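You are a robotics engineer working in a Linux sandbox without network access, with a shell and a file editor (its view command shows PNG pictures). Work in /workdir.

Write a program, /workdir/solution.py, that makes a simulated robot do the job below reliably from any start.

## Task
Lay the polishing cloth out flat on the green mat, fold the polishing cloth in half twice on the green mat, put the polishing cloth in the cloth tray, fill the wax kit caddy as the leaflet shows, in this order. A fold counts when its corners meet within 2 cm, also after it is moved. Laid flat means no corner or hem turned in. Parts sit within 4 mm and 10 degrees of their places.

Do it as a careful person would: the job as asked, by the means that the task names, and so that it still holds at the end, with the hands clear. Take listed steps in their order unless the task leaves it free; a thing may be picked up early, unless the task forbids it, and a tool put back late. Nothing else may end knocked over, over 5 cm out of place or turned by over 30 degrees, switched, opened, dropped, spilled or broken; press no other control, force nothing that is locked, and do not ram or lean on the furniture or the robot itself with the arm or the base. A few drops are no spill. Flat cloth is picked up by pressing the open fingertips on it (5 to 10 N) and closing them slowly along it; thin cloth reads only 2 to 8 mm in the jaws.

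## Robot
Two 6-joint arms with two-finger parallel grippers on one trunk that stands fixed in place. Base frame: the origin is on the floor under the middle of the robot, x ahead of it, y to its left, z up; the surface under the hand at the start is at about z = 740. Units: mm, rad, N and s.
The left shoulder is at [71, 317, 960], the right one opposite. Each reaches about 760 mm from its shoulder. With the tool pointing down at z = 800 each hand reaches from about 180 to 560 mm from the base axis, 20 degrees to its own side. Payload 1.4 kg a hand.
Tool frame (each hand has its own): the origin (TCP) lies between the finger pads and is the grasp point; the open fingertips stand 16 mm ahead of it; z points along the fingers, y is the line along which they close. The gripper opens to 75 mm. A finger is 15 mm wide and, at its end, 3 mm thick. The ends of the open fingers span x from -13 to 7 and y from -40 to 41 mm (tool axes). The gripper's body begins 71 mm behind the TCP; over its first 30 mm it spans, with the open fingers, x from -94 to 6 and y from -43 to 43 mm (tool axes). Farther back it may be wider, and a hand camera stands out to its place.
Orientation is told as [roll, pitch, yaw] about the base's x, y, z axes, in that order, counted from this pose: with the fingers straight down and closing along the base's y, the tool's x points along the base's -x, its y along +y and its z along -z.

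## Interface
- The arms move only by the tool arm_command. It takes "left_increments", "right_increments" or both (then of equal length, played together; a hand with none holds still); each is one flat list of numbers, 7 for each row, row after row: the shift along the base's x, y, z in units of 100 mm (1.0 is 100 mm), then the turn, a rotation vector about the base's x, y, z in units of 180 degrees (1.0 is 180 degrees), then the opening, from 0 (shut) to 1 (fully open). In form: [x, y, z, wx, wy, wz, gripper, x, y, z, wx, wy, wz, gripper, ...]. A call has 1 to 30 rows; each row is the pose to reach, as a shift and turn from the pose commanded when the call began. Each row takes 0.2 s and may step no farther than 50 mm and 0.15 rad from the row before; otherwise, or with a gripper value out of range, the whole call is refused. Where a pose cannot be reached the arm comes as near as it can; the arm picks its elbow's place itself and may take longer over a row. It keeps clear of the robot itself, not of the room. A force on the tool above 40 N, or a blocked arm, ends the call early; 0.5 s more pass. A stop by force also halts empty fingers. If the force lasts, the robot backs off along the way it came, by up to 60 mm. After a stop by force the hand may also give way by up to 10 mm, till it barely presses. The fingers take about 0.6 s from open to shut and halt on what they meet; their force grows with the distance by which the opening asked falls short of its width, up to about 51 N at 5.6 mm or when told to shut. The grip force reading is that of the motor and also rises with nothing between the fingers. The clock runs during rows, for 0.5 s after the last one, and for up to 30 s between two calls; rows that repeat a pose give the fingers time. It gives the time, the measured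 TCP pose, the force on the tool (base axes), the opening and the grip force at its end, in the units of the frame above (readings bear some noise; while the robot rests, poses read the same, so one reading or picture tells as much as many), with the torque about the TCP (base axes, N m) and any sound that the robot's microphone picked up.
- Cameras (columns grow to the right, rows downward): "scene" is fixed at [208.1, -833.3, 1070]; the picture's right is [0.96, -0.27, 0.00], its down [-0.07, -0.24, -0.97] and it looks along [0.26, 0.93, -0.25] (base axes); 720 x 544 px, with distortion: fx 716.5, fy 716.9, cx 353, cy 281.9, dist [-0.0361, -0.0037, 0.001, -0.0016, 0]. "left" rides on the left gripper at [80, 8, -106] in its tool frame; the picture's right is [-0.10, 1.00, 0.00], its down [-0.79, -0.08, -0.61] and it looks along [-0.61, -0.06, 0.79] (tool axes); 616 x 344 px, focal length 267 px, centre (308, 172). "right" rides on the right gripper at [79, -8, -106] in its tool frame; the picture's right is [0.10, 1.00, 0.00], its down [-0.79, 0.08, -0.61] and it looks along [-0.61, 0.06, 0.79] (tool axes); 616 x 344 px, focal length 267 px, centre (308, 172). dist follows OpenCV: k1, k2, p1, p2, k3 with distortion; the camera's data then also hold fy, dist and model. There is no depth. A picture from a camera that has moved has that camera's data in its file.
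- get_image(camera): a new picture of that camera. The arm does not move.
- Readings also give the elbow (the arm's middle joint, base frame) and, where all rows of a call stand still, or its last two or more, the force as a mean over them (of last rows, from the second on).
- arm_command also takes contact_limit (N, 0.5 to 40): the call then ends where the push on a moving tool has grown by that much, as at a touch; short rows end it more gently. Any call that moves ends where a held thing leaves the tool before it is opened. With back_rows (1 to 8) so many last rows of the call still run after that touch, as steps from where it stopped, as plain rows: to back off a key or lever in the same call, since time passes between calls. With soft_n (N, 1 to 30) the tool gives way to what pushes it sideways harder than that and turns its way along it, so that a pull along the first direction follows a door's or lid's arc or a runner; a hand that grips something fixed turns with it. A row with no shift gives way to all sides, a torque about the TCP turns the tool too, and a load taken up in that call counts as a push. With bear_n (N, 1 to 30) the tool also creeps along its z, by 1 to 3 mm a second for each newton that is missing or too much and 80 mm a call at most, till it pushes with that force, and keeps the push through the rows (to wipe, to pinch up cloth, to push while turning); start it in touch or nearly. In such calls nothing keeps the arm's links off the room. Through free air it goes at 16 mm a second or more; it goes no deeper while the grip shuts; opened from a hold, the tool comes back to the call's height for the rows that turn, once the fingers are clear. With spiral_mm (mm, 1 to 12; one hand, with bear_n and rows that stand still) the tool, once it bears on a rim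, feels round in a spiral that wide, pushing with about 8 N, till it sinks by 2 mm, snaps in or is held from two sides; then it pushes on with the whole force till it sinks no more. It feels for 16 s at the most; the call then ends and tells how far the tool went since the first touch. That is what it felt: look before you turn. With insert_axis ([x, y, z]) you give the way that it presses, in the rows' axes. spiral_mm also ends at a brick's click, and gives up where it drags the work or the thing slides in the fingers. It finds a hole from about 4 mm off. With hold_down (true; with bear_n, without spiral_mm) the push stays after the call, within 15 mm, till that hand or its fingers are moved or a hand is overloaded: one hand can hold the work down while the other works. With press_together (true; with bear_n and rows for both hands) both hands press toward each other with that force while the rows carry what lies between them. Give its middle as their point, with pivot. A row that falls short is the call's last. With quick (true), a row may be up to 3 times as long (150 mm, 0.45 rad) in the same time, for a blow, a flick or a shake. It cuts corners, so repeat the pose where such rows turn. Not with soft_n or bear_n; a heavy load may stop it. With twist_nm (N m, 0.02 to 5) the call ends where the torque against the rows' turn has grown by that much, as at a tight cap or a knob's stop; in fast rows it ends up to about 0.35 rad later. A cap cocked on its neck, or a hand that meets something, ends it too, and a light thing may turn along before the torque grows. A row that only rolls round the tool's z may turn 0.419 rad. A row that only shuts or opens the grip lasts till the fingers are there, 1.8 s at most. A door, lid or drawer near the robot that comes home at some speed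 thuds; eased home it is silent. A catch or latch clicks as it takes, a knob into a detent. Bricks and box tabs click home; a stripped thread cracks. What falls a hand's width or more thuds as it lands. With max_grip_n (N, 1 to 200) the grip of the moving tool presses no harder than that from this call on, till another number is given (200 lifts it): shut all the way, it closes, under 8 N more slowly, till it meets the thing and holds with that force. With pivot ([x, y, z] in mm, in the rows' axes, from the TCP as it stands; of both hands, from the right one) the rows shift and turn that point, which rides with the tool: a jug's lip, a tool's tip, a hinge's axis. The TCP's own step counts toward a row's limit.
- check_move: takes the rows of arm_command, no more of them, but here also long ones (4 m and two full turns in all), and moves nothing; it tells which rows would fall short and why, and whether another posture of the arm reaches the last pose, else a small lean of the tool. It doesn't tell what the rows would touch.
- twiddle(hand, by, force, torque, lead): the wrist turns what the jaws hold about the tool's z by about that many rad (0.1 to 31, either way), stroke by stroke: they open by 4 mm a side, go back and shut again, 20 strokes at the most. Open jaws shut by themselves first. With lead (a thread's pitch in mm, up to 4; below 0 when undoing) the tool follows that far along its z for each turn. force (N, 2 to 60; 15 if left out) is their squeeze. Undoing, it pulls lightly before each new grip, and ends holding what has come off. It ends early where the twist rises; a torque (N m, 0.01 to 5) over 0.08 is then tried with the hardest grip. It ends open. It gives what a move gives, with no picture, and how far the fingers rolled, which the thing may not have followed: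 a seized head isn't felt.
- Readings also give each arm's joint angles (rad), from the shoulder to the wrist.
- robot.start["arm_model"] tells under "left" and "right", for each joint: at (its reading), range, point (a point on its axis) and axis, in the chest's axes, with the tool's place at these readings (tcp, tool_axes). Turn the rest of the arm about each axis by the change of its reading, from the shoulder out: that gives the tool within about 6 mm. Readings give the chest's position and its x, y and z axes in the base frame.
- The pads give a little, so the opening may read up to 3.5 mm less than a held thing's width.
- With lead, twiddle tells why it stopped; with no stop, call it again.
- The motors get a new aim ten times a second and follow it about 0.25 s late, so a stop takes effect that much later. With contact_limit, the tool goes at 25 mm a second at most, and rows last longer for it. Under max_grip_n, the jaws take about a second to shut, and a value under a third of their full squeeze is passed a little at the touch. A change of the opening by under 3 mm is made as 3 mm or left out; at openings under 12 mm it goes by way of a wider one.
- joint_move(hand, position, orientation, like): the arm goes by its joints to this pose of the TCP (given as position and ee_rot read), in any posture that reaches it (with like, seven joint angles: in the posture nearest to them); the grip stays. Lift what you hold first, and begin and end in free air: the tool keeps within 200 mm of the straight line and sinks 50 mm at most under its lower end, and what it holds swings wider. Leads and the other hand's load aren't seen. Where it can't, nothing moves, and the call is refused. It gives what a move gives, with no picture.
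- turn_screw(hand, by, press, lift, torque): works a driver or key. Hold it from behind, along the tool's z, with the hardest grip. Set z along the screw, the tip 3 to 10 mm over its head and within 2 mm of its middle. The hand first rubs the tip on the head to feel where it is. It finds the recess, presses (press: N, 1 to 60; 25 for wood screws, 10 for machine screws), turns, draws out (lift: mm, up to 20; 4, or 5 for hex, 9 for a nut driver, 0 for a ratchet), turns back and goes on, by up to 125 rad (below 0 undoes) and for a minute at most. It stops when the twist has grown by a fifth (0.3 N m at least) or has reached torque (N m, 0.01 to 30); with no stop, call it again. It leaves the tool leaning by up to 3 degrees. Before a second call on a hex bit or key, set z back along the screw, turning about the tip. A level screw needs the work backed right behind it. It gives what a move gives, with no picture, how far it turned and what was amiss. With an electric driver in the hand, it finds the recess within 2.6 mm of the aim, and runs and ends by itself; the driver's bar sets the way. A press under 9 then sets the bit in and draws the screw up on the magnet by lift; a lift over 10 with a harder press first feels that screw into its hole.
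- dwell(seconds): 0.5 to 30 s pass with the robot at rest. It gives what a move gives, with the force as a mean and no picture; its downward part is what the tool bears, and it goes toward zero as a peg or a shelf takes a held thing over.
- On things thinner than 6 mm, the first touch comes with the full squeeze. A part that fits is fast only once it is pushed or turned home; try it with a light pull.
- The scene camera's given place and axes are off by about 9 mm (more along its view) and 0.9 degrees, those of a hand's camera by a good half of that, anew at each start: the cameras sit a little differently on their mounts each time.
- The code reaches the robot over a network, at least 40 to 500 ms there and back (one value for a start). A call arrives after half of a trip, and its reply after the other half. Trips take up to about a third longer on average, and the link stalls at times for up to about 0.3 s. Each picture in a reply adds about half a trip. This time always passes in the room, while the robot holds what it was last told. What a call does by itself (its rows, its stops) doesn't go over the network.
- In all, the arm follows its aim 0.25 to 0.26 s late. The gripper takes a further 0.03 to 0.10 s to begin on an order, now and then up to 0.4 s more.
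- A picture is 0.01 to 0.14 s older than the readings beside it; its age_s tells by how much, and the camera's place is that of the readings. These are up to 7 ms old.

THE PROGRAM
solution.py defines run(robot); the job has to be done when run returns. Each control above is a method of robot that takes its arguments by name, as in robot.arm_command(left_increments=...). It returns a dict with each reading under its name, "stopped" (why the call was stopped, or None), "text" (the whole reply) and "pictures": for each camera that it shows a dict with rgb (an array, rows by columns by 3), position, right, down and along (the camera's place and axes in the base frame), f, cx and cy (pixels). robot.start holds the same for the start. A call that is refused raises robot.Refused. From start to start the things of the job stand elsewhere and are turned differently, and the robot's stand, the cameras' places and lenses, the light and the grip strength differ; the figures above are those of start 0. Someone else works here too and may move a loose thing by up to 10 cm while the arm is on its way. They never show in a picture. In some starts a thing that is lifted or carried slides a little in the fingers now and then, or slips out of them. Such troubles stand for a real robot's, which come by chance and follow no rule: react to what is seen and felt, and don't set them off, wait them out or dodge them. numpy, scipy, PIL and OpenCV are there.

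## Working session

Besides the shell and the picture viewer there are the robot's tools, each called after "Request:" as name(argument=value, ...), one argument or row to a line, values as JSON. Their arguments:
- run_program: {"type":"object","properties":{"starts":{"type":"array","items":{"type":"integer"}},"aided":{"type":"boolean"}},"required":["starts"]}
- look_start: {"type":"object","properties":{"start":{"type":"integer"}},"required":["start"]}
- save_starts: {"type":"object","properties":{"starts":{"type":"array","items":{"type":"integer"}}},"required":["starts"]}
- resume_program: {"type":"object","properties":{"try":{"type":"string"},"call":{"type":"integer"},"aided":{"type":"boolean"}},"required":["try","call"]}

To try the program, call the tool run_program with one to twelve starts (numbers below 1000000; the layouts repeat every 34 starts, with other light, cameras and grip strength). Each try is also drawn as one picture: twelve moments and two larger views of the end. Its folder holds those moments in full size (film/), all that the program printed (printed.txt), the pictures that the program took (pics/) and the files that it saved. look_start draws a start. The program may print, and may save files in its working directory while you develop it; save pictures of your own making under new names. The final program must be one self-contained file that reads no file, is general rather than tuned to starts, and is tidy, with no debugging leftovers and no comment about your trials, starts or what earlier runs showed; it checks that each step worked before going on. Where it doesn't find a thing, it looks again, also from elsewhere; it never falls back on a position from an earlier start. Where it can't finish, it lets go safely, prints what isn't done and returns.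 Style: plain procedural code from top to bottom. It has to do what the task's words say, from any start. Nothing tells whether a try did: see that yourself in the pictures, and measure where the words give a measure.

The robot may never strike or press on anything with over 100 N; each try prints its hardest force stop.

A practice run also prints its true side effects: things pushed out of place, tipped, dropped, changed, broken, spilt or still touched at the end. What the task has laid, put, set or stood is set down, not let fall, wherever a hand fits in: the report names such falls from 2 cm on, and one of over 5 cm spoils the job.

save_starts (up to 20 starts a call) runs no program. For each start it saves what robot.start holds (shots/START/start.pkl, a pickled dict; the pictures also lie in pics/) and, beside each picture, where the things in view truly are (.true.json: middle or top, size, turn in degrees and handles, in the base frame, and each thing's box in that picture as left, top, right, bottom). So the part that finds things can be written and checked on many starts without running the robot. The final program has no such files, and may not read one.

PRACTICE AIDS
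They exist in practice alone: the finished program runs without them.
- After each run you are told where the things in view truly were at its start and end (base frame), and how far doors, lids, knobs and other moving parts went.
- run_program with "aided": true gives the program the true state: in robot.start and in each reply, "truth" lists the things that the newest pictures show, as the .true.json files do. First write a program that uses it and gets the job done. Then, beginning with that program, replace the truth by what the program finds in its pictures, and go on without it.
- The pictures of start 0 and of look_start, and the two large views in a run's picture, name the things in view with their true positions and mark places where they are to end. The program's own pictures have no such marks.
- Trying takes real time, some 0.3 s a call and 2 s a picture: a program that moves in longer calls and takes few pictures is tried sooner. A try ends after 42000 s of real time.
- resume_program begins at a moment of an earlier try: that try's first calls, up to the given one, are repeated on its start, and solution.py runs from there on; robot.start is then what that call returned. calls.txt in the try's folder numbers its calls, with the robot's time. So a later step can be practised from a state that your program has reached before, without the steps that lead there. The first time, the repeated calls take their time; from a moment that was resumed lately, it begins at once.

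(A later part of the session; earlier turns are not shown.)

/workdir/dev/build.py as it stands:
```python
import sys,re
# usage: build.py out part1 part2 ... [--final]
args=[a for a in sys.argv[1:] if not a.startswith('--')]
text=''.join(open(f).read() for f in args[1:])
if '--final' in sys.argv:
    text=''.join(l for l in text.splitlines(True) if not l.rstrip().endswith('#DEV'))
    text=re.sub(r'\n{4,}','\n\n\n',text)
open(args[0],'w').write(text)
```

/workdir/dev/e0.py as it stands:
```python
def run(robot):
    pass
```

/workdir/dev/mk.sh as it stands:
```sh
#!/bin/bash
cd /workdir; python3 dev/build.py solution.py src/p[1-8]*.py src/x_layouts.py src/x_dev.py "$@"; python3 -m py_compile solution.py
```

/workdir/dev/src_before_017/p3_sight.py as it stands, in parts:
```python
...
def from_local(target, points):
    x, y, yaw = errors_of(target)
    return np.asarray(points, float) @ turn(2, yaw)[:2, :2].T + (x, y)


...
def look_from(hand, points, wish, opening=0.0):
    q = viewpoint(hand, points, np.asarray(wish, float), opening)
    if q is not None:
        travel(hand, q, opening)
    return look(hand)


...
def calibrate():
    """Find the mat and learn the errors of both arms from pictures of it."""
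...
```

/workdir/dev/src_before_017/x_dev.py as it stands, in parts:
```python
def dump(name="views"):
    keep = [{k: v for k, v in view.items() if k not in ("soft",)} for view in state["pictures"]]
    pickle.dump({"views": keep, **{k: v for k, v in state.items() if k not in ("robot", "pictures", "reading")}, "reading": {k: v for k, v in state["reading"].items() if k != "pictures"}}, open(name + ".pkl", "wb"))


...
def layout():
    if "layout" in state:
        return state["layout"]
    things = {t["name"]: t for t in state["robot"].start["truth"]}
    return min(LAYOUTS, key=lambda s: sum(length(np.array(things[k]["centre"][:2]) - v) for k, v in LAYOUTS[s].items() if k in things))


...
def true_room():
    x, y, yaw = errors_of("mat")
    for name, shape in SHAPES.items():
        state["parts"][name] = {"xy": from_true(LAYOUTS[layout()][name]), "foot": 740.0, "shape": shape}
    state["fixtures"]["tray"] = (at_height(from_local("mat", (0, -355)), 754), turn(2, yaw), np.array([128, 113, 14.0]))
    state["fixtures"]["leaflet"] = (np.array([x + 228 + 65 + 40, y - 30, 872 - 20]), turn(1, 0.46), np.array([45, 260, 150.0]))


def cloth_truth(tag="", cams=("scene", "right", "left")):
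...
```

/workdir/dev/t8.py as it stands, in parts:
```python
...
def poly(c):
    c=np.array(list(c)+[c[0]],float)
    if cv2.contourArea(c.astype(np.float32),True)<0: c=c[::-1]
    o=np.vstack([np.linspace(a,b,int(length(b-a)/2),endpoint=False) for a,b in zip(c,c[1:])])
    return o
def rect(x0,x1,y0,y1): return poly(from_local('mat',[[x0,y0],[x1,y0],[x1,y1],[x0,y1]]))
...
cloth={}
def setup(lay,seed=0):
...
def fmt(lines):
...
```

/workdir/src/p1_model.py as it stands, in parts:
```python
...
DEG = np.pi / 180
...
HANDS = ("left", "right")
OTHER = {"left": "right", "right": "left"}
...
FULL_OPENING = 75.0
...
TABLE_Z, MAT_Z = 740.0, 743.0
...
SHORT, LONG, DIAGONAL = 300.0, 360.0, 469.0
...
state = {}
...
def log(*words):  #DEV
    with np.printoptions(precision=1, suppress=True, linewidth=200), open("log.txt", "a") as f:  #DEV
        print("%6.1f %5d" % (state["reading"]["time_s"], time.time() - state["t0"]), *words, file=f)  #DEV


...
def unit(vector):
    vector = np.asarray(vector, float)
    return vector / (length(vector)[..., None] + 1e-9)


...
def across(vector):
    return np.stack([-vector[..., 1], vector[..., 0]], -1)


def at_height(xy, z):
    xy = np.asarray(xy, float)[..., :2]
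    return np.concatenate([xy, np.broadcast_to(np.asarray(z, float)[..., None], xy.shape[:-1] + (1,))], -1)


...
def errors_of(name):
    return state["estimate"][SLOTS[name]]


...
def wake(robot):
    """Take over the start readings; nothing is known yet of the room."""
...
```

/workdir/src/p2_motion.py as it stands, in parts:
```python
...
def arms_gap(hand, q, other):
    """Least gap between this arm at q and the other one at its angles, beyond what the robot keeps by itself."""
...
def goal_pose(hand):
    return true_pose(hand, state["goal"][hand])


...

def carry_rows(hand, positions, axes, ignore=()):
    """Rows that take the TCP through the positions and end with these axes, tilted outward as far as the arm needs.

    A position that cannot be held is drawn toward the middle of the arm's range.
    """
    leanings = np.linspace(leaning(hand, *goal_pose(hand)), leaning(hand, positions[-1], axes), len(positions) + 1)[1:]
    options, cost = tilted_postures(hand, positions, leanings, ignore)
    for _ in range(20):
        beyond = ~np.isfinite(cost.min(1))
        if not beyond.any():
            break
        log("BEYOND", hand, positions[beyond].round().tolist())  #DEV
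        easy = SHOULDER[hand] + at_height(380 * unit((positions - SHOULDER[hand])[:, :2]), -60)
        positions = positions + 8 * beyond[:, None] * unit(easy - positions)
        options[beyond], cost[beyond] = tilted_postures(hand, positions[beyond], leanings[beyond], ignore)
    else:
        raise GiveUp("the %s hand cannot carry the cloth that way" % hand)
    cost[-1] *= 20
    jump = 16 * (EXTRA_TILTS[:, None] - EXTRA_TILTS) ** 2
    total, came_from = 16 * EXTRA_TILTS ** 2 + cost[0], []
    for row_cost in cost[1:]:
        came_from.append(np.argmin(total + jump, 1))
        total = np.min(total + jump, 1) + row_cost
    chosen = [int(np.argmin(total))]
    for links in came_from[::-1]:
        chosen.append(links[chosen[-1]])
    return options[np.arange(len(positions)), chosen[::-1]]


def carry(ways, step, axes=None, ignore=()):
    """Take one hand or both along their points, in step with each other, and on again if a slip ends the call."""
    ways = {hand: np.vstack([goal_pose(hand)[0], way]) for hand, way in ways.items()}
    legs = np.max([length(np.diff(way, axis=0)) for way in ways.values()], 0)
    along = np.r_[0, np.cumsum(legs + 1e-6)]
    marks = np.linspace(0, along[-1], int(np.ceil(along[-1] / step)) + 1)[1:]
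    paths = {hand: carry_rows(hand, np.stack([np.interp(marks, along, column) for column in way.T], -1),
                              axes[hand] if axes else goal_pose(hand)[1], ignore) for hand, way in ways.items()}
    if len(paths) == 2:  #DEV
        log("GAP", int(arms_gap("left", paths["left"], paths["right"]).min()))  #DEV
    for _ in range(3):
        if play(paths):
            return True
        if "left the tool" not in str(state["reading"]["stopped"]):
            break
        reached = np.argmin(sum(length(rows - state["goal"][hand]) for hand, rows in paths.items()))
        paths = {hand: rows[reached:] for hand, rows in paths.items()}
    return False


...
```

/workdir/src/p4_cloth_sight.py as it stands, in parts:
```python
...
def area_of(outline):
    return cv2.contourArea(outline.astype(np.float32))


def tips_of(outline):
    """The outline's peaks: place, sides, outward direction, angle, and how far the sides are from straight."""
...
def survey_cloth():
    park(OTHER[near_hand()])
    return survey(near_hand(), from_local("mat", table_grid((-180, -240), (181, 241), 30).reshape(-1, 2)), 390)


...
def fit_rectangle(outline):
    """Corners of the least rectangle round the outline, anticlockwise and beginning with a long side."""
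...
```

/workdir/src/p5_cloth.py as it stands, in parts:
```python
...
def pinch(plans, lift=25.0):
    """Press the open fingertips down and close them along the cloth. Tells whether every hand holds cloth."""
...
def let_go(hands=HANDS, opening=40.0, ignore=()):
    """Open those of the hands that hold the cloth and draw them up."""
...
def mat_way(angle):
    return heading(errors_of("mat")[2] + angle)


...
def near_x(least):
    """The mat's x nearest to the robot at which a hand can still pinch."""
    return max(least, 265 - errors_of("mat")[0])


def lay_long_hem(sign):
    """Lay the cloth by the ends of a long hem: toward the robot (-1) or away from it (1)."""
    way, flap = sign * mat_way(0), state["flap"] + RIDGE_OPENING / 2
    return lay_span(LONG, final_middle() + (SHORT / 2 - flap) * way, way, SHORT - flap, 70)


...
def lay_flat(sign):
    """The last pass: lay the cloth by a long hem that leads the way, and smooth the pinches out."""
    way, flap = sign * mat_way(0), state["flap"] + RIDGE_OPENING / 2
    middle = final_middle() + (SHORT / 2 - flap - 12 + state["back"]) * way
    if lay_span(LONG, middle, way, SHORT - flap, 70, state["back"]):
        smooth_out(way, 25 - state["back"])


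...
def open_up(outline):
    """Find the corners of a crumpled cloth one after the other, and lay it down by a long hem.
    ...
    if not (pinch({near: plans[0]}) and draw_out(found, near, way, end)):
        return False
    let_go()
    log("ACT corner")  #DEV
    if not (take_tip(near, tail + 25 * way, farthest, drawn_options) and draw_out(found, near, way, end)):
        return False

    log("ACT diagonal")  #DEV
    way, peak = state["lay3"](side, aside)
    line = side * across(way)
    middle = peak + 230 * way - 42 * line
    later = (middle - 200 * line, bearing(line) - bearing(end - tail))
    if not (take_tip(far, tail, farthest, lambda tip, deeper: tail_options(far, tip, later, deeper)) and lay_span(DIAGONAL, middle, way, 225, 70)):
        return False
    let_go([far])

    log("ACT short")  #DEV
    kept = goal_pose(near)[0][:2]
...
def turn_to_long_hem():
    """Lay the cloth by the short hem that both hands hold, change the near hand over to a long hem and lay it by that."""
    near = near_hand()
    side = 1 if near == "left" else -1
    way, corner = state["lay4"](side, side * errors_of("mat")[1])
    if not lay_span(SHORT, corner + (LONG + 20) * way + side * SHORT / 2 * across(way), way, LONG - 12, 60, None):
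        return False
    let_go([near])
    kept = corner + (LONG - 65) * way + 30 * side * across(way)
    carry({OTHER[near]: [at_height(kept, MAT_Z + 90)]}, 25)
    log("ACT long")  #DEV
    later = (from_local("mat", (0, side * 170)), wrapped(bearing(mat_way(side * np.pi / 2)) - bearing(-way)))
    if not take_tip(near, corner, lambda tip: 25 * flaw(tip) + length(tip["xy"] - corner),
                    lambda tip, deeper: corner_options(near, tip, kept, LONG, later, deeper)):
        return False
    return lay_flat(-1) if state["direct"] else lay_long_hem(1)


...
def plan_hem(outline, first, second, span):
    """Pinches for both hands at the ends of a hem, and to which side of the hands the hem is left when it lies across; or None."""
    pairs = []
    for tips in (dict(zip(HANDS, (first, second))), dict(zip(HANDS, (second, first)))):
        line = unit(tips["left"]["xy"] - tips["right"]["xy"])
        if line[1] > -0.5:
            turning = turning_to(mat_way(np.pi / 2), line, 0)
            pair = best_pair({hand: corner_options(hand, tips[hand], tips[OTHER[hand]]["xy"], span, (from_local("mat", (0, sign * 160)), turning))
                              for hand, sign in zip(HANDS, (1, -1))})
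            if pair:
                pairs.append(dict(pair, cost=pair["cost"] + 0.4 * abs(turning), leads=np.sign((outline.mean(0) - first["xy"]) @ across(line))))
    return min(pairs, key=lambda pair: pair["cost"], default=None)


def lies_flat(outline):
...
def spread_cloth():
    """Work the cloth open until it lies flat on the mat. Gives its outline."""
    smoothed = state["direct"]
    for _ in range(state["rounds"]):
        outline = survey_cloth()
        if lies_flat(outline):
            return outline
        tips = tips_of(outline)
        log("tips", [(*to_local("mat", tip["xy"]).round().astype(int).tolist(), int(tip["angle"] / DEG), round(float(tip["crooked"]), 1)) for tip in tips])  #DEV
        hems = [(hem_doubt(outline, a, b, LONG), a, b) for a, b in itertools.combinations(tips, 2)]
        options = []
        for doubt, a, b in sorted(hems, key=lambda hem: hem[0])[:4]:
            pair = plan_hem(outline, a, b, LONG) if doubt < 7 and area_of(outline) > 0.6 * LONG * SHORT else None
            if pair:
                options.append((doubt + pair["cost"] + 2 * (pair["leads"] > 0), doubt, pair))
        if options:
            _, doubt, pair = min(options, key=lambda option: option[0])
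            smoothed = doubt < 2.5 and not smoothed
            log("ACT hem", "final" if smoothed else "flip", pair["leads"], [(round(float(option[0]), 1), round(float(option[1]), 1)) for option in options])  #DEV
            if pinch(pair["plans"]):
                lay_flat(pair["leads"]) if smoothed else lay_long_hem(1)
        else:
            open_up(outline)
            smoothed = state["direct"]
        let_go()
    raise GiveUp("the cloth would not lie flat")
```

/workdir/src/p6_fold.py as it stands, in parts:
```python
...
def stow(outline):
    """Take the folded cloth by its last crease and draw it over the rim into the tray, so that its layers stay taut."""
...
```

```bash
cd /workdir
python3 - <<'E'
p='/workdir/src/p5_cloth.py'; s=open(p).read()
s=s.replace('''    way, peak = state["lay3"](side, aside)
''','''    way = mat_way(side * np.interp(aside, (50, 250), (0, 25 * DEG)))
    peak = from_local("mat", (near_x(-135), side * np.interp(aside, (50, 250), (42, -60))))
''')
s=s.replace('''    way, corner = state["lay4"](side, side * errors_of("mat")[1])
''','''    way, corner = mat_way(-side * 32 * DEG), from_local("mat", (near_x(-150), -side * 70))
''')
open(p,'w').write(s)
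E
dev/mk.sh dev/e0.py; cd dev; export OMP_NUM_THREADS=1 OPENBLAS_NUM_THREADS=1; time NOISE=15 ONLY=open,final,flip,fold1,fold2,stow python3 t8.py $(seq 0 33) > /tmp/t8.txt; grep -c . /tmp/t8.txt; grep "^[0-9]" /tmp/t8.txt | grep -E "FAIL|False" | cut -c1-260; grep -A11 -E "^(1|2|6|9|22|27) " /tmp/t8.txt | cut -c1-220
```

```text
374
22 [440. 250.] [('open', None), ('final', None), ('flip', True), ('fold1', True), ('fold2', 'FAIL there is no free way for the right arm'), ('stow', True)] sim 375 cpu 10 
1 [ 490. -200.] [('open', None), ('final', None), ('flip', True), ('fold1', True), ('fold2', True), ('stow', True)] sim 387 cpu 10 
    [ACT any,[0.0,90.0]] P[(r,0,90,0)]
    [ACT corner] P[(r,0,117,0)]
    [ACT diagonal] P[(l,0,302,7)]
    [ACT short] P[(l,-22,-174,17)]
    [ACT long] P[(r,0,31,0)]
    [ACT hem] P[(l,0,-90,0),(r,0,-90,0)]
    [ACT hem] P[(l,0,-90,0),(r,0,-90,0)]
    [ACT fold,0.5] P[(l,0,-90,10),(r,0,-90,0)]
    [ACT fold2,right,1.2,25,[(-7,-7,[18.0,22.0,48.0]),(0,-90,[7.0,23.0,-106.0])]] P[(r,0,-90,6)] P[(l,-7,-7,18)] GAP2 GAP4
    [ACT stow] P[(r,0,0,0)]
2 [340. 150.] [('open', None), ('final', None), ('flip', True), ('fold1', True), ('fold2', True), ('stow', True)] sim 400 cpu 10 
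    [ACT any,[0.0,90.0]] P[(l,0,90,0)]
    [ACT corner] P[(l,0,-116,0)]
    [ACT diagonal] P[(r,0,64,0)] sh[10,0,0,0,0,0,0]
    [ACT short] P[(r,-14,-48,5)]
    [ACT long] P[(l,0,-32,0)] BEYOND
    [ACT hem] P[(l,0,90,0),(r,0,90,0)]
    [ACT hem] P[(l,0,90,0),(r,0,90,0)] sh[50,40,0,0,0,0,0]
    [ACT fold,0.5] P[(l,0,-90,0),(r,0,90,0)]
    [ACT fold2,left,1.1,26,[(0,90,[8.0,-18.0,106.0]),(0,180,[11.0,-17.0,106.0])]] P[(l,0,90,7)] P[(r,0,180,11)] GAP-9 GAP-10 GAP-4
    [ACT stow] P[(r,0,0,0)]
3 [440. 150.] [('open', None), ('final', None), ('flip', True), ('fold1', True), ('fold2', True), ('stow', True)] sim 397 cpu 12 
--
6 [340.   0.] [('open', None), ('final', None), ('flip', True), ('fold1', True), ('fold2', True), ('stow', True)] sim 397 cpu 10 
    [ACT any,[0.0,90.0]] P[(r,0,90,0)]
    [ACT corner] P[(r,0,110,2)]
    [ACT diagonal] P[(l,0,308,-23)]
    [ACT short] P[(l,0,46,0)]
    [ACT long] P[(r,0,31,7)]
    [ACT hem] P[(l,0,-90,0),(r,0,90,0)] GAP-58
    [ACT hem] P[(l,0,-90,0),(r,0,90,0)]
    [ACT fold,0.3] P[(l,0,-90,0),(r,0,90,0)]
    [ACT fold2,left,1.1,26,[(0,90,[20.0,-26.0,106.0]),(0,0,[17.0,-17.0,-44.0])]] P[(l,0,90,19)] P[(r,0,0,16)] GAP3 GAP-5 GAP-5
    [ACT stow] P[(r,0,0,0)]
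7 [440. 150.] [('open', None), ('final', None), ('flip', True), ('fold1', True), ('fold2', True), ('stow', True)] sim 394 cpu 13 
--
9 [440.   0.] [('open', None), ('final', None), ('flip', True), ('fold1', True), ('fold2', True), ('stow', True)] sim 412 cpu 13 
    [ACT any,[0.0,90.0]] P[(r,0,90,8)]
    [ACT corner] P[(r,0,125,0)]
    [ACT diagonal] P[(l,0,307,0)]
    [ACT short] P[(l,0,-133,0)] GAP8
    [ACT long] P[(r,0,31,3)]
    [ACT hem] P[(l,0,-90,0),(r,0,90,0)]
    [ACT hem] P[(l,0,-90,0),(r,0,90,0)]
    [ACT fold,0.3] P[(l,0,-90,0),(r,0,90,0)]
    [ACT fold2,left,1.1,26,[(0,90,[20.0,-26.0,106.0]),(0,0,[17.0,-17.0,-44.0])]] P[(l,0,90,19)] P[(r,0,0,16)] GAP3 GAP-5 GAP-5
    [ACT stow] P[(r,0,0,0)]
10 [440.  50.] [('open', None), ('final', None), ('flip', True), ('fold1', True), ('fold2', True), ('stow', True)] sim 393 cpu 13 
--
22 [440. 250.] [('open', None), ('final', None), ('flip', True), ('fold1', True), ('fold2', 'FAIL there is no free way for the right arm'), ('stow', True)] sim 375 cpu 10 
    [ACT any,[0.0,90.0]] P[(l,0,90,0)]
    [ACT corner] P[(l,0,-125,0)]
    [ACT diagonal] P[(r,0,53,0)]
    [ACT short] P[(r,22,1,20)]
    [ACT long] P[(l,7,-24,0)]
    [ACT hem] P[(l,0,90,0),(r,0,90,0)]
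    [ACT hem] P[(l,0,90,0),(r,0,90,0)]
    [ACT fold,0.6] P[(l,0,90,3),(r,0,90,11)]
    [ACT fold2,left,1.2,24,[(0,90,[-0.0,-0.0,100.0]),(22,22,[30.0,-22.0,-33.0])]] P[(l,0,90,0)]
    [ACT stow] P[(r,0,0,8)]
23 [390.   0.] [('open', None), ('final', None), ('flip', True), ('fold1', True), ('fold2', True), ('stow', True)] sim 391 cpu 13 
--
27 [490.   0.] [('open', None), ('final', None), ('flip', True), ('fold1', True), ('fold2', True), ('stow', True)] sim 410 cpu 12 
    [ACT any,[0.0,90.0]] P[(r,0,90,15)]
    [ACT corner] P[(r,0,115,10)]
    [ACT diagonal] P[(l,0,301,0)]
    [ACT short] P[(l,0,46,0)]
    [ACT long] P[(r,0,31,3)]
    [ACT hem] P[(l,0,-90,-3),(r,0,90,0)]
    [ACT hem] P[(l,0,-90,-3),(r,0,90,0)]
    [ACT fold,0.4] P[(l,0,-90,-2),(r,0,90,0)]
    [ACT fold2,left,1.1,26,[(0,90,[20.0,-26.0,106.0]),(0,0,[17.0,-17.0,-44.0])]] P[(l,0,90,19)] P[(r,0,0,16)] GAP3 GAP-5 GAP-5
    [ACT stow] P[(r,0,0,0)]
28 [ 440. -150.] [('open', None), ('final', None), ('flip', True), ('fold1', True), ('fold2', True), ('stow', True)] sim 412 cpu 13 
real	3m30.885s
user	6m23.753s
sys	0m19.551s
```

```bash
cd /workdir
python3 - <<'E'
p='/workdir/src/p2_motion.py'; s=open(p).read()
s=s.replace('''def carry_rows(hand, positions, axes, ignore=()):
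    """Rows that take the TCP through the positions and end with these axes, tilted outward as far as the arm needs.

    A position that cannot be held is drawn toward the middle of the arm's range.
    """''','''def carry_rows(hand, positions, axes, ignore=(), other=None):
    """Rows that take the TCP through the positions and end with these axes, tilted outward as far as the arm needs.

    A position that cannot be held is drawn toward the middle of the arm's range. other is the other arm's rows.
    """''')
s=s.replace('''    cost[-1] *= 20
''','''    cost[-1] *= 20
    if other is not None:
        rows, tilts = np.nonzero(np.isfinite(cost))
        cost[rows, tilts] += (np.maximum(18 - arms_gap(hand, options[rows, tilts], other[rows]), 0) / 7) ** 2
''')
s=s.replace('''    paths = {hand: carry_rows(hand, np.stack([np.interp(marks, along, column) for column in way.T], -1),
                              axes[hand] if axes else goal_pose(hand)[1], ignore) for hand, way in ways.items()}
''','''    courses = {hand: (np.stack([np.interp(marks, along, column) for column in way.T], -1), axes[hand] if axes else goal_pose(hand)[1])
               for hand, way in ways.items()}
    paths = {hand: carry_rows(hand, *course, ignore) for hand, course in courses.items()}
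    for hand in HANDS if len(paths) == 2 else ():
        if arms_gap("left", paths["left"], paths["right"]).min() < 12:
            paths[hand] = carry_rows(hand, *courses[hand], ignore, paths[OTHER[hand]])
''')
open(p,'w').write(s)
E
dev/mk.sh dev/e0.py; cd dev; export OMP_NUM_THREADS=1 OPENBLAS_NUM_THREADS=1; grep -B9 -E "GAP-|BEYOND" /tmp/t8.txt | grep -E "^[0-9]|GAP-|BEYOND" | grep -v fold2 | cut -c1-110 | head -40;  NOISE=15 ONLY=open,final,flip,fold2 python3 t8.py 6 9 2 1 | cut -c1-200
```

```text
    [ACT long] P[(l,0,-32,0)] BEYOND
    [ACT hem] P[(l,0,-90,0),(r,0,90,0)] GAP-58
    [ACT long] P[(l,0,-32,-11)] BEYOND
    [ACT hem] P[(l,0,-90,0),(r,0,90,0)] GAP-30
    [ACT long] P[(l,0,-32,0)] BEYOND
    [ACT hem] P[(l,0,-90,0),(r,0,90,0)] GAP-30
    [ACT diagonal] P[(l,0,302,0)] BEYOND
6 [340.   0.] [('open', None), ('final', None), ('flip', True), ('fold2', True)] sim 325 cpu 11 
    [ACT any,[0.0,90.0]] P[(r,0,90,0)]
    [ACT corner] P[(r,0,110,2)]
    [ACT diagonal] P[(l,0,308,-23)]
    [ACT short] P[(l,0,46,0)]
    [ACT long] P[(r,0,31,7)]
    [ACT hem] P[(l,0,-90,0),(r,0,90,0)] GAP-3
    [ACT hem] P[(l,0,-90,0),(r,0,90,0)]
    [ACT fold2,left,1.1,26,[(0,90,[20.0,-26.0,106.0]),(0,0,[17.0,-17.0,-44.0])]] P[(l,0,90,19)] P[(r,0,0,16)] GAP13
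9 [440.   0.] [('open', None), ('final', None), ('flip', True), ('fold2', True)] sim 338 cpu 12 
    [ACT any,[0.0,90.0]] P[(r,0,90,8)]
    [ACT corner] P[(r,0,125,0)]
    [ACT diagonal] P[(l,0,307,0)]
    [ACT short] P[(l,0,-133,0)]
    [ACT long] P[(r,0,31,3)]
    [ACT hem] P[(l,0,-90,0),(r,0,90,0)]
    [ACT hem] P[(l,0,-90,0),(r,0,90,0)]
    [ACT fold2,left,1.1,26,[(0,90,[20.0,-26.0,106.0]),(0,0,[17.0,-17.0,-44.0])]] P[(l,0,90,19)] P[(r,0,0,16)] GAP13
2 [340. 150.] [('open', None), ('final', None), ('flip', True), ('fold2', True)] sim 331 cpu 13 
    [ACT any,[0.0,90.0]] P[(l,0,90,0)]
    [ACT corner] P[(l,0,-116,0)]
    [ACT diagonal] P[(r,0,64,0)] sh[10,0,0,0,0,0,0]
    [ACT short] P[(r,-14,-48,5)]
    [ACT long] P[(l,0,-32,0)] BEYOND
    [ACT hem] P[(l,0,90,0),(r,0,90,0)]
    [ACT hem] P[(l,0,90,0),(r,0,90,0)] sh[50,40,0,0,0,0,0]
    [ACT fold2,left,1.1,26,[(0,90,[8.0,-18.0,106.0]),(0,180,[11.0,-17.0,106.0])]] P[(l,0,90,7)] P[(r,0,180,11)] GAP7 GAP12
1 [ 490. -200.] [('open', None), ('final', None), ('flip', True), ('fold2', True)] sim 312 cpu 11 
    [ACT any,[0.0,90.0]] P[(r,0,90,0)]
    [ACT corner] P[(r,0,117,0)]
    [ACT diagonal] P[(l,0,302,7)]
    [ACT short] P[(l,-22,-174,17)]
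    [ACT long] P[(r,0,31,0)]
    [ACT hem] P[(l,0,-90,0),(r,0,-90,0)]
    [ACT hem] P[(l,0,-90,0),(r,0,-90,0)]
    [ACT fold2,right,1.2,25,[(-7,-7,[18.0,22.0,48.0]),(0,-90,[7.0,23.0,-106.0])]] P[(r,0,-90,6)] P[(l,-7,-7,18)]
```

```bash
cd /workdir
cat > dev/e14.py <<'E'
SWEEPS = [{"gap": 10, "tilt": 0, "push": 7, "share": 0, "bite": 36}, {"gap": 9, "tilt": 5, "push": 6, "share": 0.7, "bite": 28},
          {"gap": 8, "tilt": 2, "push": 4, "share": 0.6, "bite": 30}, {"gap": 9, "tilt": -3, "push": 7, "share": 0.3, "bite": 44}]


def run(robot):
    wake(robot)
    try:
        calibrate()
        true_room()
        state["floor"] = 870
        k = [0, 1, 2, 4, 6, 8, 9, 11, 13, 17, 22, 26].index(layout())
        state.update({"rounds": 4, "inset": (34, 28)[k // 6], "flap": (16, 11)[k // 2 % 2], "edge": (11, 11, 18)[k // 4], "taut": 2, "back": (9, -12, 0)[k % 3],
                      "smooth push": 6, "direct": k % 2 == 0, "crease x": 325, "fold inset": 16, "two layers": 3.0, "sweep": SWEEPS[k % 4]})
        log("layout", layout(), "PARAMS", [state[key] for key in ("direct", "inset", "flap", "edge", "back")])
        try:
            outline = spread_cloth()
            log("FLAT")
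        except GiveUp as e:
            log("GIVEUP", e)
            let_go()
            outline = survey_cloth()
            log("FLAT" if lies_flat(outline) else "NOT FLAT")
        corners = fit_rectangle(outline)
        if area_of(outline) > 0.85 * LONG * SHORT and abs(unit(corners[1] - corners[0])[1]) > 0.8:
            for step, share in ((fold_lengthwise, 0.62), (fold_crosswise, 0.35)):
                for n in range(3):
                    state["sweep"] = SWEEPS[(k + n) % 4]
                    log("DONE", step(outline), state["sweep"])
                    outline = survey_cloth()
                    lies_flat(outline)
                    if area_of(outline) < share * LONG * SHORT:
                        break
                else:
                    return
            log("DONE", stow(outline))
            spot = at_height(from_local("mat", (0, -355)), MAT_Z)
            look_from("right", spot + 130 * np.array([[1, 1, 0], [1, -1, 0], [-1, 1, 0], [-1, -1, 0]]), spot + (-30, 0, 300), FULL_OPENING)["tag"] = "tray"
            cloth_truth("end", ("right", "scene"))
    except Exception as e:
        import traceback
        log("GIVEUP", traceback.format_exc())
    finally:
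        dump()
E
python3 - <<'E'
p='/workdir/src/p5_cloth.py'; s=open(p).read()
s=s.replace('''        if options:
            _, doubt, pair = min(options, key=lambda option: option[0])
            smoothed = doubt < 2.5 and not smoothed
            log("ACT hem", "final" if smoothed else "flip", pair["leads"], [(round(float(option[0]), 1), round(float(option[1]), 1)) for option in options])  #DEV
            if pinch(pair["plans"]):
                lay_flat(pair["leads"]) if smoothed else lay_long_hem(1)
        else:
            open_up(outline)
            smoothed = state["direct"]
        let_go()
''','''        try:
            if options:
                _, doubt, pair = min(options, key=lambda option: option[0])
                smoothed = doubt < (1.5 if smoothed else 2.5)
                log("ACT hem", "final" if smoothed else "flip", pair["leads"], [(round(float(option[0]), 1), round(float(option[1]), 1)) for option in options])  #DEV
                if pinch(pair["plans"]):
                    lay_flat(pair["leads"]) if smoothed else lay_long_hem(1)
            else:
                smoothed = state["direct"]
                open_up(outline)
        except GiveUp as reason:
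            log("TROUBLE", reason)  #DEV
        let_go()
''')
s=s.replace('''options.append((doubt + pair["cost"] + 2 * (pair["leads"] > 0), doubt, pair))''','''options.append((doubt + pair["cost"] + 1.0 * (pair["leads"] > 0), doubt, pair))''')
s=s.replace('''leads=np.sign((outline.mean(0) - first["xy"]) @ across(line))))''','''leads=np.sign((outline.mean(0) - first["xy"]) @ across(line))))''')
open(p,'w').write(s)
E
dev/mk.sh dev/e14.py; cd dev; python3 - <<'E'
from t8 import *
lines=setup(3); o=rect(-150,150,-180,180); ts=sorted(tips_of(o),key=lambda t:t['xy'][0]); print(plan_hem(o,ts[0],ts[1],LONG)['leads'])
cloth['o']=poly(from_local('mat',[[-90,0],[0,90],[80,10],[10,-100]])); state['rounds']=3; state['direct']=False
S.lies_flat=lambda o:False
try: spread_cloth()
except GiveUp as e: print(e)
print(fmt(lines))
E
```

```text
-1.0
the cloth would not lie flat

    [ACT any,[0.0,90.0]] P[(l,0,90,0)] sh[0,0,0,0,0,0,-60]
    [ACT corner] P[(l,0,-123,0)] sh[0,0,0,0,0,0,-60]
    [ACT diagonal] P[(r,0,56,0)]
    [ACT short] P[(r,-14,-48,2)]
    [ACT long] P[(l,0,-32,0)]
    [ACT hem,final,-1.0,[(1.7,0.0),(0.3,0.0),(9.0,6.0),(8.8,6.0)]] P[(l,0,90,0),(r,0,90,0)]
    [ACT hem,final,-1.0,[(0.3,0.0),(1.7,0.0),(8.8,6.0),(9.0,6.0)]] P[(l,0,90,0),(r,0,90,0)]
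```

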